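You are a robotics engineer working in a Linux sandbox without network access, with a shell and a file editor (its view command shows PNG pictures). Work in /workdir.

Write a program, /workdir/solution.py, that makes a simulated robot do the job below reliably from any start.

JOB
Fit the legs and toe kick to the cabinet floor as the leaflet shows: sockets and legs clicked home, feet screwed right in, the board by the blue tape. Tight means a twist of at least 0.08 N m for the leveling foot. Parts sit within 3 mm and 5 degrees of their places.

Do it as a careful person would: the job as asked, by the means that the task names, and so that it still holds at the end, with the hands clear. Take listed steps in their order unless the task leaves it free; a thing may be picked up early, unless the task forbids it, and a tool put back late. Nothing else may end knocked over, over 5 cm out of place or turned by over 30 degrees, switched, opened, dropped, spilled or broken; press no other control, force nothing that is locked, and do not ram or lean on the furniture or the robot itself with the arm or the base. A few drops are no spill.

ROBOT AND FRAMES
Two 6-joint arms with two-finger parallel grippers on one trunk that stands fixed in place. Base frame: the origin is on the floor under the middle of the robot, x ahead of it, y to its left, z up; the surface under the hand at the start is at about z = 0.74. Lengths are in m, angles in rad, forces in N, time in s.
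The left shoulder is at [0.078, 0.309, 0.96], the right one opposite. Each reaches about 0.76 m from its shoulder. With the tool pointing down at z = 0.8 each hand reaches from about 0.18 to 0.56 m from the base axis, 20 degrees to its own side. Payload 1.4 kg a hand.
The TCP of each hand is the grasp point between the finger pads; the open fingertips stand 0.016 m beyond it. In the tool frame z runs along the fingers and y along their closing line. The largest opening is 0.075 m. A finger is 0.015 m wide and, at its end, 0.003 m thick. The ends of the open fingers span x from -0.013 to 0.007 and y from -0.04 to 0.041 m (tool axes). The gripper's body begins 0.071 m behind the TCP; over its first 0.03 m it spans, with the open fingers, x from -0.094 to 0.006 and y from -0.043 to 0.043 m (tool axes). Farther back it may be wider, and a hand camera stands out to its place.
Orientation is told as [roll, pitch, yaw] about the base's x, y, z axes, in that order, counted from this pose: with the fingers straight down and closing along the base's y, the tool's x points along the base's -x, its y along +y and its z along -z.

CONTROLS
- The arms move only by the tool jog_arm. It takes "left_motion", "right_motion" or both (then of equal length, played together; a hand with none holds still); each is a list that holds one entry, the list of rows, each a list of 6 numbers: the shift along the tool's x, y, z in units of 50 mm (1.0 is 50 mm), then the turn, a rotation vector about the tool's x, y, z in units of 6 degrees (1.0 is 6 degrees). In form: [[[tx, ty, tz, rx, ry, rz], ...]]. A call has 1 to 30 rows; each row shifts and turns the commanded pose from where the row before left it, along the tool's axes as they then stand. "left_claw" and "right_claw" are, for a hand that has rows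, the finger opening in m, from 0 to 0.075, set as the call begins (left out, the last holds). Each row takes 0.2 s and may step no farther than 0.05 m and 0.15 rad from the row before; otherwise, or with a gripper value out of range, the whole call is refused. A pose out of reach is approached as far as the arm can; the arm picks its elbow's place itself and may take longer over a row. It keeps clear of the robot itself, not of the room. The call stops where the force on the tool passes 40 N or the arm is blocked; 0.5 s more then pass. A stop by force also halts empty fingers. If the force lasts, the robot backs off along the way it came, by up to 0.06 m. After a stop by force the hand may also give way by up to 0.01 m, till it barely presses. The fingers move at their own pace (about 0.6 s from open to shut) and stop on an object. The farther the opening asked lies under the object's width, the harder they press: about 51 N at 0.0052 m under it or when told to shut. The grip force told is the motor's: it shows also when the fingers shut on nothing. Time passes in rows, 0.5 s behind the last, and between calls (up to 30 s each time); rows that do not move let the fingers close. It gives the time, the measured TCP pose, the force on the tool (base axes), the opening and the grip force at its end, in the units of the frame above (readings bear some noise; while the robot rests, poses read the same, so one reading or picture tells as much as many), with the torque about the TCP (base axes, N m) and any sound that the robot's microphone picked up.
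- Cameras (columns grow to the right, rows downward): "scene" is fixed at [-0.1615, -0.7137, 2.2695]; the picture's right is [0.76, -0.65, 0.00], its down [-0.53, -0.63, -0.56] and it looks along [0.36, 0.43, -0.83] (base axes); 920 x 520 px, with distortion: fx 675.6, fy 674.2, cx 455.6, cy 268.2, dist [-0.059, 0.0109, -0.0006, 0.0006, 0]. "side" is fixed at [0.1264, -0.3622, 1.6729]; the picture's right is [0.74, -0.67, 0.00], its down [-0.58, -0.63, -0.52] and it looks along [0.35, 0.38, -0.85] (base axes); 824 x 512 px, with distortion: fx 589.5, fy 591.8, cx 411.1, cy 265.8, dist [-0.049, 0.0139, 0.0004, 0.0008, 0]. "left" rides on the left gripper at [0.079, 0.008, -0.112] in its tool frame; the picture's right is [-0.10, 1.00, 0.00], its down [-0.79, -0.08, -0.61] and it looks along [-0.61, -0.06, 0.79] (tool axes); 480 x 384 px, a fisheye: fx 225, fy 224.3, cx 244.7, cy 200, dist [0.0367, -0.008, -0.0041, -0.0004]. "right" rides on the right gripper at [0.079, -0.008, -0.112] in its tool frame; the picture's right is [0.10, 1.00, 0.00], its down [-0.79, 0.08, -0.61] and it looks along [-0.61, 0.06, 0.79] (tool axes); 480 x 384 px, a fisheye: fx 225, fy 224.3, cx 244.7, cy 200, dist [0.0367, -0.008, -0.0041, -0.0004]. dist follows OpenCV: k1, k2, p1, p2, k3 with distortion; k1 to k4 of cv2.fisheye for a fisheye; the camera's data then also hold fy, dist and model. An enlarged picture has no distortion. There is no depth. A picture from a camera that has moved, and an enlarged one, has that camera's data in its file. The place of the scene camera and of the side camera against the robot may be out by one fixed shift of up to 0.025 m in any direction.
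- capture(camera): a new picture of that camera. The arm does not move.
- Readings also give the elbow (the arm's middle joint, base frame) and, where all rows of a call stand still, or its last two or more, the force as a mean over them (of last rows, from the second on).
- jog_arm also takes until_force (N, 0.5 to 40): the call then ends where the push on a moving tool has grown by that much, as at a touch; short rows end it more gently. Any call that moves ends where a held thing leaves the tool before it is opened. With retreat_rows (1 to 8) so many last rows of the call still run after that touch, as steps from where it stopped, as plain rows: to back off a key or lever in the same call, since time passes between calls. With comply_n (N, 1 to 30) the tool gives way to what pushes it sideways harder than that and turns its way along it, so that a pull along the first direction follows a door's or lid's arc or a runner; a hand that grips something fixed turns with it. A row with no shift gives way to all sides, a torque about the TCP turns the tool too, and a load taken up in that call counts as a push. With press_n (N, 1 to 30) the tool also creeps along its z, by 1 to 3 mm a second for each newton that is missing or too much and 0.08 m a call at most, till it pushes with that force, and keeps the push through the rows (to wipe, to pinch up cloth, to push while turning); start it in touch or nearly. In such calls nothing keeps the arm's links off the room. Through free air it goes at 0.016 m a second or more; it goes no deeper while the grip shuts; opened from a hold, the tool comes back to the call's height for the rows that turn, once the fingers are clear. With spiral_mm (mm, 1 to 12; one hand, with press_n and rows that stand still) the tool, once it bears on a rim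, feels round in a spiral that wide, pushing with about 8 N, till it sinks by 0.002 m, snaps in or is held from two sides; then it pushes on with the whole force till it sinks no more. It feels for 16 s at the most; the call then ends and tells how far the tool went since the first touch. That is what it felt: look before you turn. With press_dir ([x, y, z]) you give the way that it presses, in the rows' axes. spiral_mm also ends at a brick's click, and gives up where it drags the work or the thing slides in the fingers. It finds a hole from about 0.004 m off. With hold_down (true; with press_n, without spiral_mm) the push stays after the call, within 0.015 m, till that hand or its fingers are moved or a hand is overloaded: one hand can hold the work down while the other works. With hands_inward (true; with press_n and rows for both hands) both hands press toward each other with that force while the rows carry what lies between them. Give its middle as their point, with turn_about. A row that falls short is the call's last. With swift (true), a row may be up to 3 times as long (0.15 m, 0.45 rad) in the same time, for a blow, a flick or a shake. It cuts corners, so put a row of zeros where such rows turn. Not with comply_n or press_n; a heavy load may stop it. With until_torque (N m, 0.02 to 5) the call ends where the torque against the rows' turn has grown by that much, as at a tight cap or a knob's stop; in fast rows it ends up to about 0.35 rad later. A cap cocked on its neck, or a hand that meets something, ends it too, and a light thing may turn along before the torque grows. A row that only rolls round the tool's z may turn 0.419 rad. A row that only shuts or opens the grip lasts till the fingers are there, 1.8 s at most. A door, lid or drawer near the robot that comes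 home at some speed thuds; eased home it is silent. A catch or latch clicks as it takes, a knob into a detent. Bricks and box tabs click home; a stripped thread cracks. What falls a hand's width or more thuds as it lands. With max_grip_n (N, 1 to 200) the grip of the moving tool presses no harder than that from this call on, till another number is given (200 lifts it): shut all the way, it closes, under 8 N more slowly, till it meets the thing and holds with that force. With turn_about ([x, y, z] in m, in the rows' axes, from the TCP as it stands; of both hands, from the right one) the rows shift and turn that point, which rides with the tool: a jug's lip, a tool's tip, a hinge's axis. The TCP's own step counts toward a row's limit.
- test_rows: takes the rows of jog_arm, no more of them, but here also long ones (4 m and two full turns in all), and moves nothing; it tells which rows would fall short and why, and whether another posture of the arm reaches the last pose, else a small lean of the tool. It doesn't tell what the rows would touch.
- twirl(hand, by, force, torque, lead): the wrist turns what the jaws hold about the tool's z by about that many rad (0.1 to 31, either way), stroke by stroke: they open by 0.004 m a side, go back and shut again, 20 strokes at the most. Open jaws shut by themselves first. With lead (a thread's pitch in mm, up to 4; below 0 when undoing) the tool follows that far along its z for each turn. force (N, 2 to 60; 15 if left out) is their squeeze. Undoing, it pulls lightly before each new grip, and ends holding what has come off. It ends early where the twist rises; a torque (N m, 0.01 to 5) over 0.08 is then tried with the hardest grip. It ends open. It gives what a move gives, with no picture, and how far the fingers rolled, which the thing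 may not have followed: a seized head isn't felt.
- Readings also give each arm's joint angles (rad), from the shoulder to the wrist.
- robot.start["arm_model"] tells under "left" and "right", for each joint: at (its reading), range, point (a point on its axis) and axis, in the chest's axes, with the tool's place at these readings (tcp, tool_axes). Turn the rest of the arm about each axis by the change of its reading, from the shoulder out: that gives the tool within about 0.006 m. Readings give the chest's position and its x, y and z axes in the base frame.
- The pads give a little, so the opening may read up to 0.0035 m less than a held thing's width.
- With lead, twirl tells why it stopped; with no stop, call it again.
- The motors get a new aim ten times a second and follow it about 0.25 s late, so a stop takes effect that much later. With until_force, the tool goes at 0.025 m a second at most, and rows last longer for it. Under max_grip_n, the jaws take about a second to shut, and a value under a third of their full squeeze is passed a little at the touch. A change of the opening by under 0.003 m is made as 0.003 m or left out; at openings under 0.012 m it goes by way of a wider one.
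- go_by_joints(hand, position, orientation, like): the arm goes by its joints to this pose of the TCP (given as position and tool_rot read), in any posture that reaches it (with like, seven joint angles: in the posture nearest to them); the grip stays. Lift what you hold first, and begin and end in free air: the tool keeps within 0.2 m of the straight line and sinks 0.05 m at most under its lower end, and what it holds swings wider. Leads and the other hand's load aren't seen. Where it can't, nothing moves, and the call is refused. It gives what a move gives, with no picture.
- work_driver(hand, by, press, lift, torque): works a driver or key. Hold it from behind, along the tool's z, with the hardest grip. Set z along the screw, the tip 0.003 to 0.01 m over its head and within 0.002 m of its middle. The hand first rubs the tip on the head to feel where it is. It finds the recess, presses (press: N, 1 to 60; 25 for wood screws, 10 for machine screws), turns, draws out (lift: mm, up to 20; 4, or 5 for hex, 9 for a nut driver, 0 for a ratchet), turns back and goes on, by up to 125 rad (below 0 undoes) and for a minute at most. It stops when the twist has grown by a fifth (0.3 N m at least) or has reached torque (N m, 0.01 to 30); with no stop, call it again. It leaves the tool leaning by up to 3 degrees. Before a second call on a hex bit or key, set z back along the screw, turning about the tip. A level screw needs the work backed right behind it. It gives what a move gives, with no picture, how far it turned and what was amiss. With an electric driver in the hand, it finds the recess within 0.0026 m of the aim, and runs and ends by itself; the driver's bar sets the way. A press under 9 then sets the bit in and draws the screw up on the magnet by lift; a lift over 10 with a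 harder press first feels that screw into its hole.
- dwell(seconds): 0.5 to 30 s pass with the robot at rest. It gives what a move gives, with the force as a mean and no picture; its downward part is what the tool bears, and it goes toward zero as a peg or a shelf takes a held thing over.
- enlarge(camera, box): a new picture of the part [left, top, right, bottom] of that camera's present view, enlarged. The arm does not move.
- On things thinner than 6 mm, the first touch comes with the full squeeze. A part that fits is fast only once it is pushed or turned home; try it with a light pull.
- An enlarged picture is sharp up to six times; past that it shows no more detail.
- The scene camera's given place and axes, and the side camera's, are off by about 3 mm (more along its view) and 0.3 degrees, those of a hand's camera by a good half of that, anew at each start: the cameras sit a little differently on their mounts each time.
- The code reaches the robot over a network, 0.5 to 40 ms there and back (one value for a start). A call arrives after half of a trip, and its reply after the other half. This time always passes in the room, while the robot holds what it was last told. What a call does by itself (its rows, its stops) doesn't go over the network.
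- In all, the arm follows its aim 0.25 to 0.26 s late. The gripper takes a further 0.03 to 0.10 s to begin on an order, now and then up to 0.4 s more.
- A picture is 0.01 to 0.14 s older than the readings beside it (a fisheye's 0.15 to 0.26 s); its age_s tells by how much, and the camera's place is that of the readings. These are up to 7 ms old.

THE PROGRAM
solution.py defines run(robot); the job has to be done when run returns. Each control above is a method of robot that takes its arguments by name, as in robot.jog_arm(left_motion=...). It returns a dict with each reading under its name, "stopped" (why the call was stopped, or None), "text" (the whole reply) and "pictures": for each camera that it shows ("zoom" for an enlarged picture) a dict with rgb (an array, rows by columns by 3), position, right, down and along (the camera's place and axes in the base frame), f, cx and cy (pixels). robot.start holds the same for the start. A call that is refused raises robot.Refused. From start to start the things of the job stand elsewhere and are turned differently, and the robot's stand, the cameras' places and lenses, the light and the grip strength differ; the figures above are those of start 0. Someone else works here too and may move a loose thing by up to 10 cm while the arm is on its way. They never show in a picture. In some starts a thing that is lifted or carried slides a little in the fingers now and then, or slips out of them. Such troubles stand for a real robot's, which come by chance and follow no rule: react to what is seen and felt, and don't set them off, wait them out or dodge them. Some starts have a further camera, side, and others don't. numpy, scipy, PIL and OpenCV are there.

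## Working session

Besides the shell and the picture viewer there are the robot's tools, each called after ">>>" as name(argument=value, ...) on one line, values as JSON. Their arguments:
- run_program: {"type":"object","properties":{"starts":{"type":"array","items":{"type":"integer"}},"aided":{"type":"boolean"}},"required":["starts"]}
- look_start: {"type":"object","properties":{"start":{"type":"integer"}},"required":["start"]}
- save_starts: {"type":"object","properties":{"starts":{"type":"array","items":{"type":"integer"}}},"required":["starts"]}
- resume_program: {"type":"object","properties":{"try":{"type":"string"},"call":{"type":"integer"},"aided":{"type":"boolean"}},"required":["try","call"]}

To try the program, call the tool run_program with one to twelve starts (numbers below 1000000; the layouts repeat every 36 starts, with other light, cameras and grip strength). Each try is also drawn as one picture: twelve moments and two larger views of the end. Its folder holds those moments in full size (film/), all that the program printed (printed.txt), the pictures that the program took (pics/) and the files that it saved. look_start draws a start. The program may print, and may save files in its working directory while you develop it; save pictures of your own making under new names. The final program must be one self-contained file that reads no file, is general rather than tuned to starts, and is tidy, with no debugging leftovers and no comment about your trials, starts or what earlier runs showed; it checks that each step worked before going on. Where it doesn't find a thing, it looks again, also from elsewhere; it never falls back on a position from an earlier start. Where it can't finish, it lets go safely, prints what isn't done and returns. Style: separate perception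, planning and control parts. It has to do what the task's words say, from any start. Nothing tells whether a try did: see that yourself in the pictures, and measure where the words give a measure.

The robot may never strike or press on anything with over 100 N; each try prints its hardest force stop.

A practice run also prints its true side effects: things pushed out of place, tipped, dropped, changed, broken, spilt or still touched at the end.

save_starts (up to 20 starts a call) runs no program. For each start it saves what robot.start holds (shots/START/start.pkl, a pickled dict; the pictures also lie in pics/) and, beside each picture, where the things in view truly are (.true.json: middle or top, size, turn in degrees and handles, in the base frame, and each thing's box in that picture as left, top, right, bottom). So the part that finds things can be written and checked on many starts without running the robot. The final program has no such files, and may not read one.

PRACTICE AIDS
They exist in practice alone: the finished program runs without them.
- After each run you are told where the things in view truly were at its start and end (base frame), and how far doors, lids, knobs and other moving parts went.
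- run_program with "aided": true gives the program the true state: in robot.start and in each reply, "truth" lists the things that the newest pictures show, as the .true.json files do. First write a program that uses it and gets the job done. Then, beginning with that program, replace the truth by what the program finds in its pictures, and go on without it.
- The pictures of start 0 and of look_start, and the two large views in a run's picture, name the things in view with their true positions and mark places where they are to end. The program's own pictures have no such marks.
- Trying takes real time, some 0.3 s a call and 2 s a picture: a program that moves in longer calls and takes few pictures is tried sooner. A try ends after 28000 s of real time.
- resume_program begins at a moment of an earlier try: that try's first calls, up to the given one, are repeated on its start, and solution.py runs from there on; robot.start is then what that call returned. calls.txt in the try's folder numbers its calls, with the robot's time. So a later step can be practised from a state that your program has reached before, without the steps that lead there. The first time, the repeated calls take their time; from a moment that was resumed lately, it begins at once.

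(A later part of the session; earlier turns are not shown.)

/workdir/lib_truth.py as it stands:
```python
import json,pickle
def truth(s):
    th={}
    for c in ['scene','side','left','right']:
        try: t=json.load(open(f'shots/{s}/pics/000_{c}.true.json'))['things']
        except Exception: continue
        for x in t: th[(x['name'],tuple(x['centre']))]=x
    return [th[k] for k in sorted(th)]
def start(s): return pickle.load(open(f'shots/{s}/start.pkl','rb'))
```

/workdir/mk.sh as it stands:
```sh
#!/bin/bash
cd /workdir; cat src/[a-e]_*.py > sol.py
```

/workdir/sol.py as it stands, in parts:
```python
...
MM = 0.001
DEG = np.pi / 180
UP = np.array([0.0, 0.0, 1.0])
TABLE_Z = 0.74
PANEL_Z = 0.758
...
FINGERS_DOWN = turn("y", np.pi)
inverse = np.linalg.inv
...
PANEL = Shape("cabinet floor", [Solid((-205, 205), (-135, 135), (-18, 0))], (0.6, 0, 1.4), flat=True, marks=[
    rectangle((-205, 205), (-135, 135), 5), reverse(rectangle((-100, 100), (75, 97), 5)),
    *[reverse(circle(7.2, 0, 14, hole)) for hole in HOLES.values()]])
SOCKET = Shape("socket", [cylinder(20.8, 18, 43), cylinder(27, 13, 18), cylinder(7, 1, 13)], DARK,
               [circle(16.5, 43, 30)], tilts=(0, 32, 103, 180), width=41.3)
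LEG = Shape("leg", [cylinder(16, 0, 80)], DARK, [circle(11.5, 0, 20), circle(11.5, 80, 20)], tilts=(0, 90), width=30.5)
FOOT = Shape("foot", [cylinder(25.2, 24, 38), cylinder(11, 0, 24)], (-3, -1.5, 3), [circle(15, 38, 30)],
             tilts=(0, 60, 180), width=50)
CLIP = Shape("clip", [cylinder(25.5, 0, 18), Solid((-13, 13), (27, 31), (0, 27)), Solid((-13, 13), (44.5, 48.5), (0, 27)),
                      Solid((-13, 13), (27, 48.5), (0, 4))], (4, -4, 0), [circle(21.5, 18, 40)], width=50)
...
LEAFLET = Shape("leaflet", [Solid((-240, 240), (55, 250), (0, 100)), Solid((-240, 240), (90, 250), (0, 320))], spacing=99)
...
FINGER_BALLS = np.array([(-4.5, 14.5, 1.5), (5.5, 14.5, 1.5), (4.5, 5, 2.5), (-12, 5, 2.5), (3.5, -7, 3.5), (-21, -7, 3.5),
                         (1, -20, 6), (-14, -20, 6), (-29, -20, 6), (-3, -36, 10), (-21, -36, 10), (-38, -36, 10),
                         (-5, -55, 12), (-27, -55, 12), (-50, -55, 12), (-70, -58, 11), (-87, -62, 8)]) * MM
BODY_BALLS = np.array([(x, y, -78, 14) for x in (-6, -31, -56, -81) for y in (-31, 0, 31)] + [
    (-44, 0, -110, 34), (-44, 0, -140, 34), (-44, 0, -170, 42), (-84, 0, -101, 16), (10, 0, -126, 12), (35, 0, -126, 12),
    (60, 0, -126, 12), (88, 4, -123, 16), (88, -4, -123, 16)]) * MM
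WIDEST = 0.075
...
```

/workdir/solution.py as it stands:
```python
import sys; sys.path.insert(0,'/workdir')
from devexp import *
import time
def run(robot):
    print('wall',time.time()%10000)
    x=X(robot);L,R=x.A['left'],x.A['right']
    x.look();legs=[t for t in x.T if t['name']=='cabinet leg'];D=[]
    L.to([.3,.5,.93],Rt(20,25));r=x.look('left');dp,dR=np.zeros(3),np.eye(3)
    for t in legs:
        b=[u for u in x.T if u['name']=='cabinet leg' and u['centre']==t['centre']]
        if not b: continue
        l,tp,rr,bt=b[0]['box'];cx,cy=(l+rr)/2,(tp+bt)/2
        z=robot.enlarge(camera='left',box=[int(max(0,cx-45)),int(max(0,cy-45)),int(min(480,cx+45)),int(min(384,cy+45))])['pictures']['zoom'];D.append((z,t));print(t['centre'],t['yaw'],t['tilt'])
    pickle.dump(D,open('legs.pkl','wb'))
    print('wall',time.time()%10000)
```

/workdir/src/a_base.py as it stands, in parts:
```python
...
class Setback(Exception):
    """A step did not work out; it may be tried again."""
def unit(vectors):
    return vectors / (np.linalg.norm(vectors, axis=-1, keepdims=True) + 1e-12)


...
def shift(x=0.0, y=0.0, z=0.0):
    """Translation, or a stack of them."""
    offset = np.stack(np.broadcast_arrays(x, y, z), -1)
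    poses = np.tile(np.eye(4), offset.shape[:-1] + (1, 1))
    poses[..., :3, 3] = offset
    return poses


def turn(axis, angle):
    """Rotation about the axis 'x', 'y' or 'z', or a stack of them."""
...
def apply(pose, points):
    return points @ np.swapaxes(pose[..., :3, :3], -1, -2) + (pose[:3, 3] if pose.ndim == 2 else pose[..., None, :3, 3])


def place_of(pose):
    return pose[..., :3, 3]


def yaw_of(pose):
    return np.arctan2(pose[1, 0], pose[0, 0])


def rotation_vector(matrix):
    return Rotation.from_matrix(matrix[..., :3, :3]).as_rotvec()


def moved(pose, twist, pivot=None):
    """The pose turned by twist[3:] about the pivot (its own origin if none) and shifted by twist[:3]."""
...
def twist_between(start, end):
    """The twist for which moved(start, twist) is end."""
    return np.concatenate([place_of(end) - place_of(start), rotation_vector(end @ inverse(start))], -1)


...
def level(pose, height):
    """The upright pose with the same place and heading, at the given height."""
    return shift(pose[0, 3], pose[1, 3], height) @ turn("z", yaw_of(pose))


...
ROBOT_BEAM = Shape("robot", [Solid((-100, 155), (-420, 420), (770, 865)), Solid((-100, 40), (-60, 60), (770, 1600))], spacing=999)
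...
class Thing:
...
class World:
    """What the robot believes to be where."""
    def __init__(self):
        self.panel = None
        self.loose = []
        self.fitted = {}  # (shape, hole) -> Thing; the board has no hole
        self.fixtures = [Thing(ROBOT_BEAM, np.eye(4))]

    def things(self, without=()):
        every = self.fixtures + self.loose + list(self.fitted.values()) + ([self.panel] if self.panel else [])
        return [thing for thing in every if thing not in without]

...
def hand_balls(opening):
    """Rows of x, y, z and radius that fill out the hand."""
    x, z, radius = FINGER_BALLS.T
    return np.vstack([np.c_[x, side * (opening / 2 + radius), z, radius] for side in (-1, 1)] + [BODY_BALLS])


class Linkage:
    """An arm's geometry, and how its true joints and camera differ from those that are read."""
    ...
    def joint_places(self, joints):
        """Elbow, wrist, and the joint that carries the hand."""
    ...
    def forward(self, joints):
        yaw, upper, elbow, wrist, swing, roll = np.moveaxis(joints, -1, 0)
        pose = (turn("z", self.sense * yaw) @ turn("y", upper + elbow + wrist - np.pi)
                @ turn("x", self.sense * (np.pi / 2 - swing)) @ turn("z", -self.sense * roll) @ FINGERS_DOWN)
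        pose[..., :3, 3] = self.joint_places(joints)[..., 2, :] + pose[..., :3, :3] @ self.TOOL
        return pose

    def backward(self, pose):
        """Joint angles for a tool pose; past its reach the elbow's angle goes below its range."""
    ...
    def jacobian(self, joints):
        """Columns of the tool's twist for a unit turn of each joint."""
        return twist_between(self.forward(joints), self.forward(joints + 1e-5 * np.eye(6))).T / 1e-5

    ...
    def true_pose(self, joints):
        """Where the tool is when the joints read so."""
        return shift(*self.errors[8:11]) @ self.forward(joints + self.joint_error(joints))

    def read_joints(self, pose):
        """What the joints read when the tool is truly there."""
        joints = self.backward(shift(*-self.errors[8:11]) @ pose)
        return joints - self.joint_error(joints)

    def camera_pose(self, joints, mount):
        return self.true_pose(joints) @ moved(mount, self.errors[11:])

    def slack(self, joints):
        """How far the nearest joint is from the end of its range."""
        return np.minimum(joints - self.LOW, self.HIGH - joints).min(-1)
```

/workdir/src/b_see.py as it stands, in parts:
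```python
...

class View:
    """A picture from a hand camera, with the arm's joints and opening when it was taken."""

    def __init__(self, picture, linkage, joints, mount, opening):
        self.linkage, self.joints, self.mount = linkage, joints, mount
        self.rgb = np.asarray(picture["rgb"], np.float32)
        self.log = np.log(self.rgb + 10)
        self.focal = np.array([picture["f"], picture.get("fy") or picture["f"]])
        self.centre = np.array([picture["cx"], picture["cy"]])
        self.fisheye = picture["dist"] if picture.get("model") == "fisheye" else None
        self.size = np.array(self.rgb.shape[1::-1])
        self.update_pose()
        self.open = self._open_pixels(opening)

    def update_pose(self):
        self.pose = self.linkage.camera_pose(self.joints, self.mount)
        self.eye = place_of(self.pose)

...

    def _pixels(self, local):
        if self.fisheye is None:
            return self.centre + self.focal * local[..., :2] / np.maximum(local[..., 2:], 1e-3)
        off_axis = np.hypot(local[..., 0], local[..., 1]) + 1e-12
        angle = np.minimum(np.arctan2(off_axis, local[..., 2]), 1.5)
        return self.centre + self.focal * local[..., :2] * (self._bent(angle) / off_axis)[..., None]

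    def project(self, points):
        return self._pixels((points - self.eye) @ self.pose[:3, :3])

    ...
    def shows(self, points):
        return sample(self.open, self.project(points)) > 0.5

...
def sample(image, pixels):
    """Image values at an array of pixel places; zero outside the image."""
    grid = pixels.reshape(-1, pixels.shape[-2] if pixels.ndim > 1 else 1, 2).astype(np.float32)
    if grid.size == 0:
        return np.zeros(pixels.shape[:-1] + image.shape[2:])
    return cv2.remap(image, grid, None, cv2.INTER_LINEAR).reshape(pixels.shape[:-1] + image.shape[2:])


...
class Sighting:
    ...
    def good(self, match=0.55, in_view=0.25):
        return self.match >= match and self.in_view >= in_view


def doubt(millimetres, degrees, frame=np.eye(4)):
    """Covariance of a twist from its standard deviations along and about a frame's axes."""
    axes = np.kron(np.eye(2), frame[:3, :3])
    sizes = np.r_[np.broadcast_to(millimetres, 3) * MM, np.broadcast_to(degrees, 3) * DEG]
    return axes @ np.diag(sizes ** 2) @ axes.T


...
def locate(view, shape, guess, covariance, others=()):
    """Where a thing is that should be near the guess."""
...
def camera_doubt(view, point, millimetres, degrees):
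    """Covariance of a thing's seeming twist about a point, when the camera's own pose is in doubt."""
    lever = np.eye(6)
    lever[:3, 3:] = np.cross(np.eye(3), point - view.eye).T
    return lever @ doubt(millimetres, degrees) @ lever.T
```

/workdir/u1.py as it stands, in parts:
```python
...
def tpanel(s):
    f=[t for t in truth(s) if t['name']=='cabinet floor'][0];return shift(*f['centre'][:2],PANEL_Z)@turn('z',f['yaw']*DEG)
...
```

View /workdir/start0/pics/000_side.png

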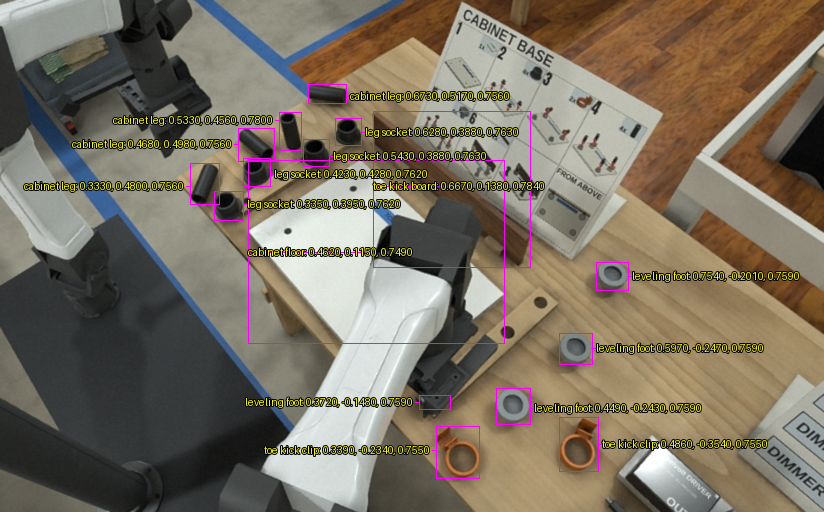

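```bash
cd /workdir && ls runs && cat devexp.py | head -80 && python -c "
from lib_truth import *
for t in truth(0): print({k:v for k,v in t.items() if k!='box'})
" | cut -c1-220
```

```text
003_start9
004_start4
005_start0
006_start3
007_start4
008_start4
009_start25
010_start25
011_start25
012_start25
013_start25
014_start25
015_start25
016_start25
017_start25
018_start25
018_start3
018_start4
018_start9
from devkin import *
class X:
    def __init__(s,robot):
        s.r=robot;s.T=robot.start['truth'];s.A={h:Arm(robot,h) for h in('left','right')};s.cor={}
    def look(s,cam='scene'):
        r=s.r.capture(camera=cam);s.T=r['truth'];return r
    def near(s,name,p):
        c=[x for x in s.T if x['name']==name];return min(c,key=lambda x:np.linalg.norm(np.array(x['centre'])-p))
    def floor(s):
        fl=s.near('cabinet floor',0);return Rz(fl['yaw']),np.array(fl['centre'])+[0,0,.009]
    def hole(s,i,j):
        R,t=s.floor();return t+R@[.155*i,.078*j,0]
    def corr(s,A):
        c=Cam(s.look(A.h)['pictures'][A.h]);Rr,tr=c.R.copy(),c.t.copy();n,sd,sg=fit_floor(c,*s.floor())
        p,R=A.meas();dR=c.R@Rr.T;dp=c.t+dR@(p-tr)-p;print('corr',n,dp,np.degrees(rv(dR)).round(1),sg[3:]);s.cor[A.h]=(dp,dR);return dp,dR
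    def pick(s,A,g,R,claw=.075):
        s.sync(A);A.to(np.r_[A.p[:2],max(A.p[2],.95)]);s.go(A,np.r_[g[:2]*[.85,.9],.96],Rt(0),claw=claw);dp,dR=s.corr(A)
        A.to(g+[0,0,.07]-dp,dR.T@R);A.to(g-dp,step=.01);A.to(A.p,claw=0,still=4);A.rep('shut');A.to(A.p+[0,0,.12])
    def align(s,A,name,goal,R,off):
        s.go(A,np.r_[goal[:2]+[.0,-.05],.97],Rt(-20 if A.h=='left' else 20));dp,dR=s.corr(A)
        A.to(goal+[0,0,off]-dp,dR.T@R)
        for k in range(4):
            s.look(A.h);t=s.near(name,goal);e=goal-t['centre'];print('  align',(e*1000).round(1),t['tilt'],t['yaw'])
            if np.abs(e[:2]).max()<.0011:break
            assert np.linalg.norm(e)<.06
            A.to(A.p+e)
    def tell(s,A,name,p,tag):
        A.rep(tag);extra={k:v for k,v in A.last.items() if not k.startswith(('left_','right_','chest','left joints','right joints')) and k not in('text','pictures','truth','clock','stopped')}
        s.look(A.h);t=s.near(name,p);f=s.near('cabinet floor',0);print('     ',extra,t['centre'],t['tilt'],t['yaw'],'floor',f['centre'],f['yaw'])
    def down(s,A): return [float(v) for v in A.R.T@s.cor[A.h][1].T@[0,0,-1]]
    def sync(s,A): A.p,A.R=A.meas()
    def leave(s,A,name,h,claw=.07):
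        s.unload(A)
        A.jog([[0]*6]*4,claw=claw);s.tell(A,name,h,'open')
        A.to(A.p+[0,0,.1]);s.tell(A,name,h,'up')
    def go(s,A,p,R=None,**k):
        R=A.R if R is None else R
        A.to(p,R,**k);m,Rm=A.meas()
        if np.linalg.norm(m-p)>.004 or np.linalg.norm(rv(Rm@R.T))>.02:
            print('resync',m-p);s.sync(A);A.to(p,R)
    def unload(s,A):
        for k in range(8):
            if A.last[A.h+'_force'][2]<3:break
            A.to(A.p+[0,0,max(.001,A.last[A.h+'_force'][2]/3500)]);A.rep('  unload')
{'name': 'cabinet floor', 'centre': [0.462, 0.115, 0.749], 'size': [0.41, 0.27, 0.018], 'yaw': -92.0, 'tilt': 0, 'foot_top_z': [0.74, 0.758]}
{'name': 'cabinet leg', 'centre': [0.333, 0.48, 0.756], 'size': [0.032, 0.032, 0.08], 'yaw': -140.0, 'tilt': 90, 'foot_top_z': [0.74, 0.772]}
{'name': 'cabinet leg', 'centre': [0.468, 0.498, 0.756], 'size': [0.032, 0.032, 0.08], 'yaw': -87.0, 'tilt': 90, 'foot_top_z': [0.74, 0.772]}
{'name': 'cabinet leg', 'centre': [0.533, 0.456, 0.78], 'size': [0.032, 0.032, 0.08], 'yaw': -89.0, 'tilt': 0, 'foot_top_z': [0.74, 0.82]}
{'name': 'cabinet leg', 'centre': [0.673, 0.517, 0.756], 'size': [0.032, 0.032, 0.08], 'yaw': 126.0, 'tilt': 90, 'foot_top_z': [0.74, 0.772]}
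{'name': 'leg socket', 'centre': [0.335, 0.395, 0.762], 'size': [0.054, 0.054, 0.043], 'yaw': -5.0, 'tilt': 3, 'foot_top_z': [0.739, 0.785]}
{'name': 'leg socket', 'centre': [0.423, 0.428, 0.762], 'size': [0.054, 0.054, 0.043], 'yaw': -38.0, 'tilt': 2, 'foot_top_z': [0.739, 0.785]}
{'name': 'leg socket', 'centre': [0.543, 0.388, 0.763], 'size': [0.054, 0.054, 0.043], 'yaw': -90.0, 'tilt': 0, 'foot_top_z': [0.741, 0.784]}
{'name': 'leg socket', 'centre': [0.628, 0.388, 0.763], 'size': [0.054, 0.054, 0.043], 'yaw': -90.0, 'tilt': 0, 'foot_top_z': [0.741, 0.784]}
{'name': 'leveling foot', 'centre': [0.372, -0.148, 0.759], 'size': [0.051, 0.051, 0.038], 'yaw': -90.0, 'tilt': 0, 'foot_top_z': [0.74, 0.778]}
{'name': 'leveling foot', 'centre': [0.449, -0.243, 0.759], 'size': [0.051, 0.051, 0.038], 'yaw': -54.0, 'tilt': 0, 'foot_top_z': [0.74, 0.778]}
{'name': 'leveling foot', 'centre': [0.597, -0.247, 0.759], 'size': [0.051, 0.051, 0.038], 'yaw': -173.0, 'tilt': 0, 'foot_top_z': [0.74, 0.778]}
{'name': 'leveling foot', 'centre': [0.754, -0.201, 0.759], 'size': [0.051, 0.051, 0.038], 'yaw': 2.0, 'tilt': 0, 'foot_top_z': [0.74, 0.778]}
{'name': 'toe kick board', 'centre': [0.667, 0.138, 0.784], 'size': [0.41, 0.012, 0.088], 'yaw': -90.0, 'tilt': 0, 'foot_top_z': [0.74, 0.828]}
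{'name': 'toe kick clip', 'centre': [0.339, -0.234, 0.755], 'size': [0.051, 0.074, 0.03], 'yaw': -5.0, 'tilt': 0, 'foot_top_z': [0.74, 0.77]}
{'name': 'toe kick clip', 'centre': [0.486, -0.354, 0.755], 'size': [0.051, 0.074, 0.03], 'yaw': -69.0, 'tilt': 0, 'foot_top_z': [0.74, 0.77]}
```

```bash
cd /workdir && grep -n "enlarge" -B6 -A3 devkin.py devlib.py devcam.py solution.py runs/017_start25/*.py 2>/dev/null | cut -c1-230 | head -40; ls runs/017_start25; grep -m3 enlarge runs/017_start25/calls.txt | cut -c1-200; python - <<'E'
from u1 import *
d=pickle.load(open('runs/017_start25/clip.pkl','rb'))
for k,(f,z,t) in d.items(): print(k,{a:(b if a!='rgb' else b.shape) for a,b in z.items() if a in('rgb','f','fy','cx','cy','model')},f['f'],f['cx'],f['cy'])
R=[];F=[]
for s in range(36):
    P=inverse(tpanel(s))
    R.append([ (apply(P,np.array(t['centre']))[:2]/MM).round().astype(int).tolist() for t in truth(s) if t['name']=='leg socket' and t['centre'][2]>.7625 and t['tilt']==0])
print(R)
E
```

```text
devlib.py-46-        r=np.hypot(c[0],c[1]);th=np.arctan2(r,c[2]);return np.array([p['cx'],p['cy']])+p['f']*th*(1+.0367*th*th)*c[:2]/r
devlib.py-47-    x,y=c[0]/c[2],c[1]/c[2]; r2=x*x+y*y; k=p['dist']; s=1+k[0]*r2+k[1]*r2*r2
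devlib.py-48-    return np.array([p['cx']+p['f']*x*s,p['cy']+p['fy']*y*s])
devlib.py-49-def zoom(robot,cam,p,X,half):
devlib.py-50-    u=cam_pix(p,X);H,W=p['rgb'].shape[:2]
devlib.py-51-    hx=half if cam in('left','right') else half*W/H
devlib.py:52:    return robot.enlarge(camera=cam,box=[int(max(0,u[0]-hx)),int(max(0,u[1]-half)),int(min(W,u[0]+hx)),int(min(H,u[1]+half))])['pictures']['zoom']
--
solution.py-7-    x.look();legs=[t for t in x.T if t['name']=='cabinet leg'];D=[]
solution.py-8-    L.to([.3,.5,.93],Rt(20,25));r=x.look('left');dp,dR=np.zeros(3),np.eye(3)
solution.py-9-    for t in legs:
solution.py-10-        b=[u for u in x.T if u['name']=='cabinet leg' and u['centre']==t['centre']]
solution.py-11-        if not b: continue
solution.py-12-        l,tp,rr,bt=b[0]['box'];cx,cy=(l+rr)/2,(tp+bt)/2
solution.py:13:        z=robot.enlarge(camera='left',box=[int(max(0,cx-45)),int(max(0,cy-45)),int(min(480,cx+45)),int(min(384,cy+45))])['pictures']['zoom'];D.append((z,t));print(t['centre'],t['yaw'],t['tilt'])
solution.py-14-    pickle.dump(D,open('legs.pkl','wb'))
solution.py-15-    print('wall',time.time()%10000)
calls.txt
clip.pkl
film
film.png
pics
printed.txt
solution.py
262 229.9 s enlarge
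267 233.1 s enlarge
271 238.0 s enlarge
top {'f': 801.7, 'cx': 238.5, 'cy': 602.0, 'rgb': (480, 480, 3)} 225.0 244.7 200.0
side {'f': 857.4, 'cx': 256.2, 'cy': 529.6, 'rgb': (480, 480, 3)} 225.0 244.7 200.0
front {'f': 881.4, 'cx': 279.1, 'cy': 483.8, 'rgb': (480, 480, 3)} 225.0 244.7 200.0
board {'f': 771.1, 'cx': 84.0, 'cy': 469.0, 'rgb': (480, 480, 3)} 225.0 244.7 200.0
[[[-276, 71], [-279, 156]], [[-253, -92], [-251, -7], [-250, 78], [-248, 163]], [[-257, -84], [-254, 1], [-251, 86]], [[-288, -95], [-284, -10], [-279, 75], [-275, 160]], [[-252, -131], [-261, -46], [-269, 38], [-278, 123]], [[-269, -92], [-269, -7], [-269, 78], [-269, 163]], [[-270, -98], [-266, -13], [-262, 72]], [[-290, -109], [-289, -23], [-287, 62], [-286, 146]], [[-256, -134], [-266, -50], [-276, 35], [-287, 119]], [[-256, -117], [-261, -32], [-265, 53]], [[-270, -125], [-276, -40], [-282, 44], [-288, 129]], [[-264, -102], [-262, -17], [-261, 68], [-259, 153]], [[-270, -112], [-270, -27], [-270, 58], [-270, 143]], [[-268, -89], [-266, -4], [-265, 81], [-263, 166]], [[-282, -112], [-285, -27], [-288, 58], [-291, 143]], [[-247, -127], [-248, -42], [-250, 43], [-251, 128]], [[-277, -84], [-272, 1], [-268, 86], [-263, 171]], [[-262, -26], [-259, 59], [-256, 144]], [[-281, 140]], [[-265, -103], [-263, -18], [-262, 67], [-260, 152]], [[-256, -39], [-261, 45], [-265, 130]], [[-262, -34], [-274, 135]], [[-281, -93], [-279, -8], [-278, 77], [-276, 162]], [[-282, -33], [-288, 52], [-294, 137]], [[-287, -30], [-287, 55], [-287, 140]], [[-282, -115], [-281, -30], [-279, 55], [-278, 140]], [[-270, -45], [-274, 40], [-279, 125]], [[-269, -115], [-268, -30], [-265, 140]], [[-272, -20], [-271, 65], [-269, 150]], [[-275, -37], [-275, 48], [-275, 133]], [[-276, -6], [-275, 79], [-273, 164]], [[-252, -80], [-253, 5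], [-255, 90], [-256, 175]], [[-288, -75], [-282, 95], [-279, 180]], [[-283, -119], [-289, 51], [-292, 136]], [[-249, -129], [-255, -44], [-260, 41], [-266, 126]], [[-272, -80], [-263, 5], [-245, 174]]]
```

```bash
cd /workdir && python - <<'E'
import re
s=open('src/b_see.py').read()
s=s.replace('''class View:
    """A picture from a hand camera, with the arm's joints and opening when it was taken."""

    def __init__(self, picture, linkage, joints, mount, opening):
        self.linkage, self.joints, self.mount = linkage, joints, mount
''','''def picture_pose(picture):
    """The pose of a picture's camera, as the robot reads it."""
    pose = shift(*picture["position"])
    pose[:3, :3] = Rotation.from_matrix(np.c_[picture["right"], picture["down"], picture["along"]]).as_matrix()
    return pose


class View:
    """A picture from a hand camera; mount is the camera's pose in the tool frame."""

    def __init__(self, picture, linkage, mount, opening):
        self.linkage, self.mount = linkage, mount
        self.joints = linkage.backward(picture_pose(picture) @ inverse(mount))
''')
s=s.replace("def _pixels(self, local):","def pixels_of(self, local):").replace("self._pixels(","self.pixels_of(")
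s+='''

def from_above(view, image, xs, ys, height):
    """The image laid out on a level grid, and the mask of the cells that the view shows."""
    pixels = view.project(np.stack(np.broadcast_arrays(xs[None], ys[:, None], height), -1))
    return sample(image, pixels), sample(view.open, pixels)


def guess_panel(view, count=4):
    """The likeliest poses of a bright oblong with a blue strip on it."""
    cell = 6 * MM
    xs, ys = np.arange(-0.05, 0.95, cell), np.arange(-0.6, 0.8, cell)
    log, shown = from_above(view, view.log, xs, ys, PANEL_Z)
    bright, blue = log[..., 2], log[..., 2] - log[..., 0]
    bright = np.tanh(3 * (bright - np.percentile(bright[shown > 0], 95) + 0.4)) * shown
    blue = np.tanh(3 * np.maximum(blue - np.median(blue[bright > 0.5]) - 0.2, 0)) * shown
    grid = np.stack(np.meshgrid(*[np.arange(-48, 49) * cell] * 2, [0.0]), -1)[:, :, 0]
    found = []
    for yaw in np.arange(0, 360, 4) * DEG:
        x, y, _ = np.moveaxis(apply(turn("z", -yaw), grid), -1, 0) / MM
        outside = np.maximum(np.abs(x) - 205, np.abs(y) - 135)
        strip = (np.abs(x) < 100) & (np.abs(y - 86) < 16)
        inner, outer = (outside < 0) & (outside > -36), (outside > 0) & (outside < 36)
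        score = (cv2.filter2D(bright.astype(np.float32), -1, (inner / inner.sum() - outer / outer.sum()).astype(np.float32))
                 + cv2.filter2D(blue.astype(np.float32), -1, (strip / strip.sum()).astype(np.float32)))
        row, column = np.unravel_index(score.argmax(), score.shape)
        found.append((score.max(), shift(xs[column], ys[row], PANEL_Z) @ turn("z", yaw)))
    return [pose for _, pose in sorted(found, key=lambda item: -item[0])[:3 * count:3]]


def calibrate(panel_pose, looks):
    """Fit the arms' errors and the panel's pose to (view, sighting of the panel) pairs; returns that pose."""
    linkages = list(dict.fromkeys(view.linkage for view, _ in looks))
    seen = []
    for view, sighting in looks:
        lever = np.eye(6)
        lever[:3, 3:] = np.cross(np.eye(3), place_of(sighting.pose) - place_of(view.linkage.true_pose(view.joints))).T
        play = lever @ view.linkage.jacobian(view.joints) * 0.15 * DEG
        weight = inverse(np.linalg.cholesky(4 * sighting.covariance + play @ play.T + doubt(0.5, 0.05)))
        seen.append((view, inverse(view.pose) @ sighting.pose, weight))

    def panel_at(values):
        return shift(values[0], values[1], 0) @ level(panel_pose, PANEL_Z) @ turn("z", values[2])

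    def misses(values):
        for linkage, errors in zip(linkages, values[3:].reshape(len(linkages), -1)):
            linkage.errors = errors * Linkage.ERROR_SIZE
        return np.concatenate([values[3:]] + [
            weight @ twist_between(panel_at(values), view.linkage.camera_pose(view.joints, view.mount) @ local)
            for view, local, weight in seen])

    start = np.concatenate([np.zeros(3)] + [linkage.errors / Linkage.ERROR_SIZE for linkage in linkages])
    best = least_squares(misses, start, loss="soft_l1", f_scale=2.0, x_scale="jac", max_nfev=25).x
    misses(best)
    for view, _ in looks:
        view.update_pose()
    return panel_at(best)
'''
open('src/b_see.py','w').write(s)
E
cat > src/c_plan.py <<'E'


# ======================================================================================
# Planning
# ======================================================================================

SLACK = 0.1  # joint travel kept in reserve
HOVER = 30 * MM  # height from which a part is approached


class Grasps:
    """The ways to hold a shape. poses[hold, spin] is the tool's pose in the shape's frame.

    A hold fixes the height of the grip and the pitch of the fingers against the shape's axis.
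    A round shape may be taken and set down at any spin about that axis; another has one spin a hold.
    """

    def __init__(self, shape, bands, pitches, spins):
        holds = list(itertools.product(bands, np.array(pitches) * DEG))
        poses = np.array([turn("z", np.array(spins) * DEG) @ shift(0, 0, height * MM) @ turn("y", -pitch) @ FINGERS_DOWN
                          @ shift(1 * MM, 0, -depth * MM) for (height, _, depth, _), pitch in holds])
        costs = np.array([extra + (pitch / (40 * DEG)) ** 2 for (*_, extra), pitch in holds])
        widths = np.array([width * MM for (_, width, *_), _ in holds])
        if not shape.round:
            poses, costs, widths = poses.reshape(-1, 1, 4, 4), costs.repeat(len(spins)), widths.repeat(len(spins))
        free = []
        for pose, width in zip(poses[:, 0], widths):
            balls = hand_balls(width + 6 * MM)
            free.append((shape.distance(apply(pose, balls[:, :3])) - balls[:, 3]).min() > 1.5 * MM)
        self.poses, self.costs, self.widths = poses[free], costs[free], widths[free]


ALL_ROUND = np.arange(0, 360, 15)
PITCHES = [-30, -20, -10, 0, 10, 20, 28, 36, 44, 50, 56, 62, 70]
# Bands to grip by: height, width, how far past the TCP the pads touch (all in millimetres), and an extra cost.
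GRASPS = {
    SOCKET: Grasps(SOCKET, [(33, 41.3, 6, 0), (36, 41.3, 10, 0.3), (15.5, 54, 10, 4)], PITCHES + [90, 110, 130, 145], ALL_ROUND),
    FOOT: Grasps(FOOT, [(31.5, 50, 5, 0), (10, 22, 10, 4)], PITCHES + [90, 110, 130, 145], ALL_ROUND),
    LEG: Grasps(LEG, [(66, 30.5, 6, 0), (62, 30.5, 8, 0.1), (50, 30.5, 8, 0.3)], PITCHES + [80, 90], ALL_ROUND),
    CLIP: Grasps(CLIP, [(14, 50, 7, 0)], PITCHES, ALL_ROUND),
}
LEG_FLIPPED = shift(0, 0, 80 * MM) @ turn("x", np.pi)


@dataclass
class Load:
    """A thing in the hand, with its pose in the tool frame."""
    thing: Thing
    seat: np.ndarray
    width: float


@dataclass
class Move:
    """One hand takes a thing by the grasp (the tool's pose in the thing's frame) and brings it to the goal."""
    cost: float
    arm: object = None
    thing: Thing = None
    grasp: np.ndarray = None
    width: float = 0.0
    goal: np.ndarray = None
    final: bool = True


def opening_for(width):
    return min(WIDEST, width + 22 * MM)


def link_balls(linkage, joints):
    """Centres and radii of balls along the forearm and the wrist."""
    places = linkage.joint_places(joints)
    shares = np.array([(1, 0, 0), (0.75, 0.25, 0), (0.5, 0.5, 0), (0.25, 0.75, 0), (0, 1, 0), (0, 0, 1)])
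    return shares @ places, np.full(len(shares), 42 * MM)


class Planner:
    def __init__(self, world, arms):
        self.world, self.arms = world, arms
        self.random = np.random.default_rng(1)

    def clearance(self, arm, joints, opening, without=(), load=None, limit=40 * MM):
        """For each row of joints, the least gap between the arm, with its load, and everything else."""
        tools = arm.linkage.true_pose(joints)
        balls = hand_balls(opening)
        balls[len(FINGER_BALLS) * 2:, 3] += 4 * MM
        if load:
            edges = load.thing.shape.edges[:, :3]
            balls = np.vstack([balls, np.pad(apply(load.seat, edges[::1 + len(edges) // 60]), ((0, 0), (0, 1)))])
        links, link_radii = link_balls(arm.linkage, joints)
        points = np.concatenate([apply(tools, balls[:, :3]), links], 1)
        radii = np.broadcast_to(np.r_[balls[:, 3], link_radii], points.shape[:2])
        gaps = np.minimum(points[..., 2] - radii - TABLE_Z, limit)
        low, high = points.min((0, 1)), points.max((0, 1))
        for thing in self.world.things(without):
            corners = apply(thing.pose, thing.shape.corners)
            start, end = corners.min(0) - limit - 45 * MM, corners.max(0) + limit + 45 * MM
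            if (start < high).all() and (end > low).all():
                near = ((points > start) & (points < end)).all(-1)
                gap = thing.shape.distance(apply(inverse(thing.pose), points[near])) - radii[near]
                gaps[near] = np.minimum(gaps[near], gap)
        gaps = gaps.min(1)
        hand = slice(2 * len(FINGER_BALLS) - 1, -len(link_radii))
        for other in self.arms:
            joints_now = joints if other is arm else other.joints[None]
            elbow, base = other.linkage.joint_places(joints_now)[:, :1], other.linkage.base
            bodies = base - [0, 0, 0.05] + np.linspace(0, 1, 5)[:, None] * (elbow - base + [0, 0, 0.05])
            if other is not arm:
                bodies = np.concatenate([bodies, link_balls(other.linkage, joints_now)[0],
                                         apply(other.pose, BODY_BALLS[[1, 10, 12, 14, 19], :3])[None], place_of(other.pose)[None, None]], 1)
            mine = hand if other is arm else slice(hand.start, None)
            distances = np.linalg.norm(points[:, mine, None] - bodies[:, None], axis=-1) - radii[:, mine, None]
            gaps = np.minimum(gaps, distances.min((1, 2)) - 50 * MM)
        return gaps

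    def pose_costs(self, arm, tools, opening, rise, without=(), slack=SLACK):
        """Cost of having the tool at each pose and going straight up from it; infinite where that can't be."""
        joints = arm.linkage.read_joints(np.stack([tools, shift(0, 0, rise / 2) @ tools, shift(0, 0, rise) @ tools]))
        room = arm.linkage.slack(joints).min(0)
        costs, able = np.full(room.shape, np.inf), room > slack
        if able.any():
            gaps = self.clearance(arm, joints[:, able].reshape(-1, 6), opening, without, limit=12 * MM).reshape(3, -1).min(0)
            stretch = np.maximum(0.6 - (joints[:, able, 2].min(0) - Linkage.BEND), 0)
            costs[able] = np.where(gaps > 1.5 * MM, ((12 * MM - gaps) / (7 * MM)) ** 2 + 5 * stretch ** 2
                                   + 6 * np.maximum(0.35 - room[able], 0) ** 2
                                   + 0.1 * joints[0, able, 5] ** 2 + 0.8 * (joints[0, able, 4] - np.pi / 2) ** 2, np.inf)
        return costs

    def grasp_costs(self, arm, shape, pose, rise, without=()):
        """Cost of each hold and spin on a part that is at the pose."""
        grasps = GRASPS[shape]
        costs = np.full(grasps.poses.shape[:2], np.inf)
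        for width in np.unique(grasps.widths):
            rows = grasps.widths == width
            costs[rows] = self.pose_costs(arm, pose @ grasps.poses[rows], opening_for(width), rise, without)
        return costs

    def route(self, arm, goal, opening):
        """Joint angles along a free way from where the arm is to the goal's joint angles, with the gaps on it."""
        linkage, start = arm.linkage, arm.joints

        def lifted(joints, rise, pull):
            pose = linkage.forward(joints)
            inward = unit((linkage.base - place_of(pose)) * [1, 1, 0])
            for extra in np.arange(0, 0.13, 0.02):
                result = linkage.backward(shift(*(rise * UP + (pull + extra) * inward)) @ pose)
                if linkage.slack(result) > min(SLACK, linkage.slack(joints)):
                    return result
            return joints

        def weigh(vias):
            corners = np.array([start, *vias, goal])
            way = np.vstack([np.linspace(a, b, 2 + int(np.abs(b - a).max() / 0.06 + 60 * np.linalg.norm(
                place_of(linkage.forward(a)) - place_of(linkage.forward(b)))), endpoint=False) for a, b in zip(corners, corners[1:])] + [goal])
            gaps = self.clearance(arm, way, opening, load=arm.load)
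            steps = np.linalg.norm(twist_between(linkage.forward(way[:-1]), linkage.forward(way[1:])) * [1, 1, 1, 0.12, 0.12, 0.12], axis=1)
            tight = min(gaps[0] - 1.5 * MM, gaps[-1] - 1.5 * MM, 6 * MM) - gaps.min()
            return steps @ (1 + ((40 * MM - gaps[1:]) / (9 * MM)) ** 2) + (tight > 0) * (10 + 1000 * tight), way, gaps

        ways = [weigh([])]
        if ways[0][2].min() < 35 * MM:
            lifts = [(0.04, 0), (0.08, 0), (0.13, 0), (0.08, 0.06), (0.16, 0.1)]
            ends = [[lifted(joints, *lift) for lift in lifts] for joints in (start, goal)]
            ways += [weigh([a, b]) for a, b in zip(*ends)] + [weigh([a]) for a in ends[0][:3] + ends[1][:3]]
            for _ in range(60):
                if min(way[0] for way in ways) < 10:
                    break
                a, b = (end[self.random.integers(len(lifts))] for end in ends)
                middle = np.clip((a + b) / 2 + self.random.normal(0, 0.35, 6), Linkage.LOW + SLACK, Linkage.HIGH - SLACK)
                ways.append(weigh([a, middle, b]))
        cost, way, gaps = min(ways, key=lambda way: way[0])
        if cost > 16:
            raise Setback(f"the {arm.side} arm has no free way")
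        return way, gaps

    def viewpoint(self, arm, point, distance, bearing=0.0, slant=25 * DEG, roll=0.0):
        """Joint angles from which the hand's camera shows the point clear of the fingers.

        The sight should run outward from the shoulder, turned by the bearing and slanted from the vertical.
        """
        outward = np.arctan2(*(point - arm.linkage.base)[1::-1])
        wishes = np.array([bearing, slant, roll, distance])
        offsets = np.array(list(itertools.product(np.arange(-60, 61, 15) * DEG, np.arange(-24, 49, 8) * DEG,
                                                  np.arange(-40, 41, 20) * DEG, distance * np.array([-0.3, -0.15, 0, 0.15, 0.3, 0.5]))))
        bearings, slants, rolls, distances = (wishes + offsets).T
        cameras = (shift(*point) @ turn("z", outward + bearings) @ turn("y", -slants) @ FINGERS_DOWN @ turn("z", np.pi / 2 + rolls)
                   @ shift(0, 0, -distances) @ turn("x", -22 * DEG))
        joints = arm.linkage.read_joints(cameras @ inverse(arm.mount))
        costs = ((offsets / [45 * DEG, 20 * DEG, 40 * DEG, 0.25 * distance]) ** 2).sum(1)
        able = np.flatnonzero(arm.linkage.slack(joints) > 1.5 * SLACK)
        able = able[np.argsort(costs[able])[:150]]
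        if len(able):
            gaps = self.clearance(arm, joints[able], WIDEST, load=arm.load)
            if gaps.max() > 25 * MM:
                best = able[np.argmax(gaps > 25 * MM)]
                return costs[best], joints[best]
        return np.inf, None
E
cat > src/d_act.py <<'E'


# ======================================================================================
# Control
# ======================================================================================

JOINT_STIFFNESS = 400.0  # N m per radian


class Arm:
    """Moves one arm and reads its senses. aim is the pose that its motors were last told."""

    def __init__(self, robot, side):
        self.robot, self.side, self.linkage = robot, side, Linkage(side)
        self.load, self.heard = None, ""
        self.note(robot.start)
        self.aim = self.read_pose
        picture = robot.capture(camera=side)["pictures"][side]
        self.mount = inverse(self.read_pose) @ picture_pose(picture)
        self.lens = View(picture, self.linkage, self.mount, self.width)

    def note(self, reply):
        def reading(name):
            return reply.get(f"{self.side}_{name}")

        self.read_pose = shift(*reading("position"))
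        self.read_pose[:3, :3] = Rotation.from_euler("xyz", reading("tool_rot")).as_matrix() @ FINGERS_DOWN[:3, :3]
        self.force = np.array(reading("mean force") or reading("force"))
        self.width, self.joints = reading("width"), self.linkage.backward(self.read_pose)
        self.heard += str(reply.get("heard") or "")

    @property
    def pose(self):
        return self.linkage.true_pose(self.joints)

    def play(self, poses, claw=None, rest=2, **options):
        """Send the motors' aim through these poses, a row each. Returns why it stopped early, if it did."""
        poses = list(poses) or [self.aim]
        poses += poses[-1:] * rest
        if claw is not None:
            options[f"{self.side}_claw"] = float(np.clip(claw, 0, WIDEST))
        for first in range(0, len(poses), 30):
            chunk = np.array(poses[first:first + 30])
            steps = inverse(np.concatenate([self.aim[None], chunk[:-1]])) @ chunk
            rows = np.c_[place_of(steps) / (50 * MM), rotation_vector(steps) / (6 * DEG)].round(6)
            reply = self.robot.jog_arm(**{f"{self.side}_motion": [rows.tolist()]}, **options)
            self.note(reply)
            self.aim = self.read_pose if reply["stopped"] else chunk[-1]
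            if reply["stopped"]:
                return reply["stopped"]
        return None

    def glide(self, aim, step=12 * MM, **options):
        """Take the motors' aim straight to a new one."""
        twist = twist_between(self.aim, aim)
        count = 1 + int(max(np.linalg.norm(twist[:3]), 0.2 * np.linalg.norm(twist[3:])) / step)
        return self.play([moved(self.aim, twist * (k + 1) / count) for k in range(count)], **options)

    def reading_at(self, pose):
        return self.linkage.forward(self.linkage.read_joints(pose))

    def steer(self, pose, **options):
        """Move by as much as the tool is off the pose, whatever lies between the motors' aim and their reading."""
        return self.glide(moved(self.aim, twist_between(self.read_pose, self.reading_at(pose))), **options)

    def travel(self, way, gaps, claw=None):
        """Follow a row of joint angles, slowly where the gaps are small."""
        if np.linalg.norm(place_of(self.aim) - place_of(self.read_pose)) > 6 * MM:
            self.aim = self.read_pose
        poses = self.linkage.forward(way)
        twists = twist_between(poses[:-1], poses[1:])
        lengths = np.maximum(np.linalg.norm(twists[:, :3], axis=1), 0.25 * np.linalg.norm(twists[:, 3:], axis=1))
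        rows = np.r_[0, np.cumsum(lengths / np.clip(0.8 * np.minimum(gaps[:-1], gaps[1:]), 8 * MM, 30 * MM))]
        marks = np.linspace(0, rows[-1], 2 + int(rows[-1]))[1:]
        poses = self.linkage.forward(np.stack([np.interp(marks, rows, angles) for angles in way.T], -1))
        stopped = self.play(poses, claw)
        if stopped or np.linalg.norm(place_of(poses[-1]) - place_of(self.read_pose)) > 15 * MM:
            raise Setback(f"the {self.side} arm did not get through ({stopped})")

    def view(self, point=None, radius=0.0):
        """The whole picture of the hand's camera, or an enlarged one round a point."""
        if point is None:
            return View(self.robot.capture(camera=self.side)["pictures"][self.side], self.linkage, self.mount, self.width)
        local = apply(inverse(self.linkage.camera_pose(self.joints, self.mount)), point)
        half = np.clip(radius * self.lens.focal[0] / np.linalg.norm(local), 30, 150)
        middle = np.clip(self.lens.pixels_of(local), half, self.lens.size - half)
        box = [int(round(side)) for side in (*(middle - half), *(middle + half))]
        return View(self.robot.enlarge(camera=self.side, box=box)["pictures"]["zoom"], self.linkage, self.mount, self.width)
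E
cat > src/e_job.py <<'E'


# ======================================================================================
# The job
# ======================================================================================


class Job:
    def __init__(self, robot):
        self.robot, self.world = robot, World()
        self.arms = [Arm(robot, side) for side in ("left", "right")]
        self.planner = Planner(self.world, self.arms)

    # ---------------------------------------------------------------- getting about

    def go(self, arm, joints, claw=None):
        for other in self.arms:
            if other is not arm and not other.load and not self.parked(other):
                self.drive(other, self.parking(other))
        self.drive(arm, joints, claw)

    def drive(self, arm, joints, claw=None):
        arm.travel(*self.planner.route(arm, joints, max(arm.width, claw or 0)), claw)

    @staticmethod
    def parking(arm):
        return np.array([-1.0, -0.15, 1.55, 1.55, np.pi / 2, 0.0])

    def parked(self, arm):
        return np.abs(arm.joints - self.parking(arm)).max() < 0.1

    def look_from(self, arm, point, distance, **wishes):
        """Bring the hand's camera to bear on a point; None if the arm can't."""
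        joints = self.planner.viewpoint(arm, point, distance, **wishes)[1]
        if joints is None:
            return None
        self.go(arm, joints, None if arm.load else WIDEST)
        return arm.view()

    # ---------------------------------------------------------------- finding things

    def find_panel(self):
        """Look over the table until the panel shows; returns the view and the sighting."""
        for spot, slant in itertools.product([(0.42, 0.15), (0.42, -0.05), (0.42, 0.35)], (25, 40)):
            for arm in self.arms:
                view = self.look_from(arm, np.r_[spot, PANEL_Z], 0.5, slant=slant * DEG)
                if view:
                    sightings = [locate(view, PANEL, guess, camera_doubt(view, place_of(guess), 15, 3) + doubt(8, 1.5))
                                 for guess in guess_panel(view)]
                    best = max(sightings, key=lambda sighting: sighting.match * sighting.in_view)
                    if best.good(0.7, 0.45):
                        return view, best
        raise Setback("the cabinet floor is not to be seen")

    def learn_arms(self):
        """Find the panel, and learn from looks at it where each hand truly is."""
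        looks = [self.find_panel()]
        self.world.panel = Thing(PANEL, calibrate(looks[0][1].pose, looks))
        keep_out = Thing(LEAFLET, self.world.panel.pose @ shift(0, 0.09, TABLE_Z - PANEL_Z))
        self.world.fixtures.append(keep_out)
        for arm in sorted(self.arms, key=lambda arm: arm.linkage is not looks[0][0].linkage):
            side = np.sign(apply(inverse(self.world.panel.pose), arm.linkage.base)[0])
            for along, distance, bearing, slant, roll in [(0.05, 0.42, 0, 30, 0), (0.1, 0.33, 35, 25, -35), (0.1, 0.33, -35, 25, 35),
                                                         (0.12, 0.3, 0, 55, 0), (0.1, 0.3, 20, 10, 70), (0.1, 0.3, -20, 10, -70),
                                                         (0.14, 0.26, 0, 15, 0)]:
                point = apply(self.world.panel.pose, np.array([side * along, 0.0, 0.0]))
                view = self.look_from(arm, point, distance, bearing=bearing * DEG, slant=slant * DEG, roll=roll * DEG)
                if view:
                    known = sum(seen.linkage is arm.linkage for seen, _ in looks)
                    unsure = camera_doubt(view, place_of(self.world.panel.pose), *((18, 4), (12, 2.5), (7, 1.5))[min(known, 2)])
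                    sighting = locate(view, PANEL, self.world.panel.pose, unsure)
                    if sighting.good(0.7, 0.3):
                        looks.append((view, sighting))
                        self.world.panel.pose = calibrate(self.world.panel.pose, looks)
                        keep_out.pose = self.world.panel.pose @ shift(0, 0.09, TABLE_Z - PANEL_Z)
            if sum(view.linkage is arm.linkage for view, _ in looks) < 3:
                raise Setback(f"the {arm.side} hand has too poor a view of the cabinet floor")
        self.world.fixtures.remove(keep_out)
        return looks
E
./mk.sh && sed -i 's/return View(p,L,L.backward(T),inverse(T)@cam_pose(p),r\[h+._width.\])/return View(p,L,inverse(T)@cam_pose(p),r[h+"_width"])/' u1.py && python - <<'E'
from u1 import *
for k,g in GRASPS.items(): print(k.name,g.poses.shape)
for h in('left','right'):
    L=Linkage(h);q=Job.parking(None);print(L.forward(q)[:3].round(2),L.joint_places(q).round(2))
z=[]
for s in range(36):
    r=start(s);z.append(r['left_position']+r['right_position']+[r['left_width']])
print(np.min(z,0),np.max(z,0))
E
```

```text
socket (47, 24, 4, 4)
foot (19, 24, 4, 4)
leg (45, 24, 4, 4)
clip (122, 1, 4, 4)
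[[-0.53 -0.84  0.1   0.18]
 [-0.83  0.54  0.16  0.48]
 [-0.19  0.   -0.98  1.08]] [[0.05 0.28 1.22]
 [0.17 0.48 1.32]
 [0.18 0.49 1.25]]
[[-0.53  0.84  0.1   0.18]
 [ 0.83  0.54 -0.16 -0.48]
 [-0.19  0.   -0.98  1.08]] [[ 0.05 -0.28  1.22]
 [ 0.17 -0.48  1.32]
 [ 0.18 -0.49  1.25]]
[ 0.158   0.3088  0.9551  0.2546 -0.3167  0.9591  0.0749] [0.3615 0.6211 1.0235 0.366  0.0193 1.0189 0.0751]
```

```bash
cd /workdir && df -h /workdir | tail -1 && python - <<'E'
s=open('src/a_base.py').read()
s=s.replace('''        self.fixtures = [Thing(ROBOT_BEAM, np.eye(4))]
''','''        self.fixtures = [Thing(ROBOT_BEAM, np.eye(4))]
        self.ground = TABLE_Z + 0.09  # the hands stay over this height until the table has been looked over
''')
open('src/a_base.py','w').write(s)
s=open('src/c_plan.py').read()
s=s.replace("points[..., 2] - radii - TABLE_Z","points[..., 2] - radii - self.world.ground")
open('src/c_plan.py','w').write(s)
E
cat > dev_head.py <<'E'

# ---------------------------------------------------------------- dev
import pickle,time,sys,traceback
np.set_printoptions(precision=4,suppress=True,linewidth=200)
class Spy:
    def __init__(s,robot):
        s.r=robot;s.start=robot.start;s.Refused=robot.Refused;s.n=0;s.truth=robot.start.get('truth');s.clock=robot.start.get('clock',0);s.pic=None;s.npic=0;s.last=None
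    def __getattr__(s,name):
        f=getattr(s.r,name)
        def g(**k):
            r=f(**k);s.n+=1;s.clock=r.get('clock',s.clock);s.last=r
            if r.get('pictures'): s.pic=list(r['pictures'].values())[0];s.truth=r.get('truth');s.npic+=1
            return r
        return g
def packed(p):
    q=dict(p);q['rgb']=cv2.imencode('.jpg',np.asarray(p['rgb'],np.uint8),[cv2.IMWRITE_JPEG_QUALITY,97,cv2.IMWRITE_JPEG_SAMPLING_FACTOR,cv2.IMWRITE_JPEG_SAMPLING_FACTOR_444])[1];return q
E
cat > dev_survey.py <<'E'
def run(robot):
    t0=time.time();R=Spy(robot);job=Job(R);D=[]
    P=[t for t in R.start['truth'] if t['name']=='cabinet floor'][0]
    looks=job.learn_arms();W=job.world
    print('looks',len(looks),'panel err',((place_of(W.panel.pose)-P['centre'])[:2]/MM).round(1),round(yaw_of(W.panel.pose)/DEG-P['yaw'],1),'t',R.clock,round(time.time()-t0),round(time.process_time()))
    W.fixtures.append(Thing(LEAFLET,W.panel.pose@shift(0,.15,TABLE_Z-PANEL_Z)))
    T=shift(*P['centre'][:2],PANEL_Z)@turn('z',P['yaw']*DEG);res=[]
    for x,y,dist in[(-.33,-.05,.36),(-.33,.18,.36),(0,.2,.4),(.35,-.05,.36),(.35,.18,.36)]:
        p=apply(W.panel.pose,np.array([x,y,0]));arm=min(job.arms,key=lambda a:job.planner.viewpoint(a,p,dist)[0])
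        v=job.look_from(arm,p,dist)
        if v is None: print('no view',x,y);continue
        rec=dict(side=arm.side,errors=arm.linkage.errors,mount=arm.mount,width=arm.width,pic=packed(R.pic),truth=R.truth,spot=(x,y),panel=W.panel.pose,zooms=[])
        s=locate(v,PANEL,W.panel.pose,camera_doubt(v,place_of(W.panel.pose),5,1));tw=twist_between(W.panel.pose,s.pose);res.append('%.1f/%.1f'%(np.linalg.norm(tw[:3])/MM,np.linalg.norm(tw[3:])/DEG))
        for t in list(R.truth):
            c=np.array(t['centre'])
            if t['name'] not in('cabinet floor','toe kick board') and np.linalg.norm(c-p)<.24 and v.shows(c[None])[0]:
                arm.view(c+np.random.normal(0,.008,3),.085);rec['zooms'].append((packed(R.pic),t))
        D.append(rec)
    print(res);pickle.dump(D,open('survey.pkl','wb'))
E
./mk.sh; cat sol.py dev_head.py dev_survey.py > solution.py; python -c "import solution"
```

```text
/dev/vda        252G  2.1G   80G   3% /
```

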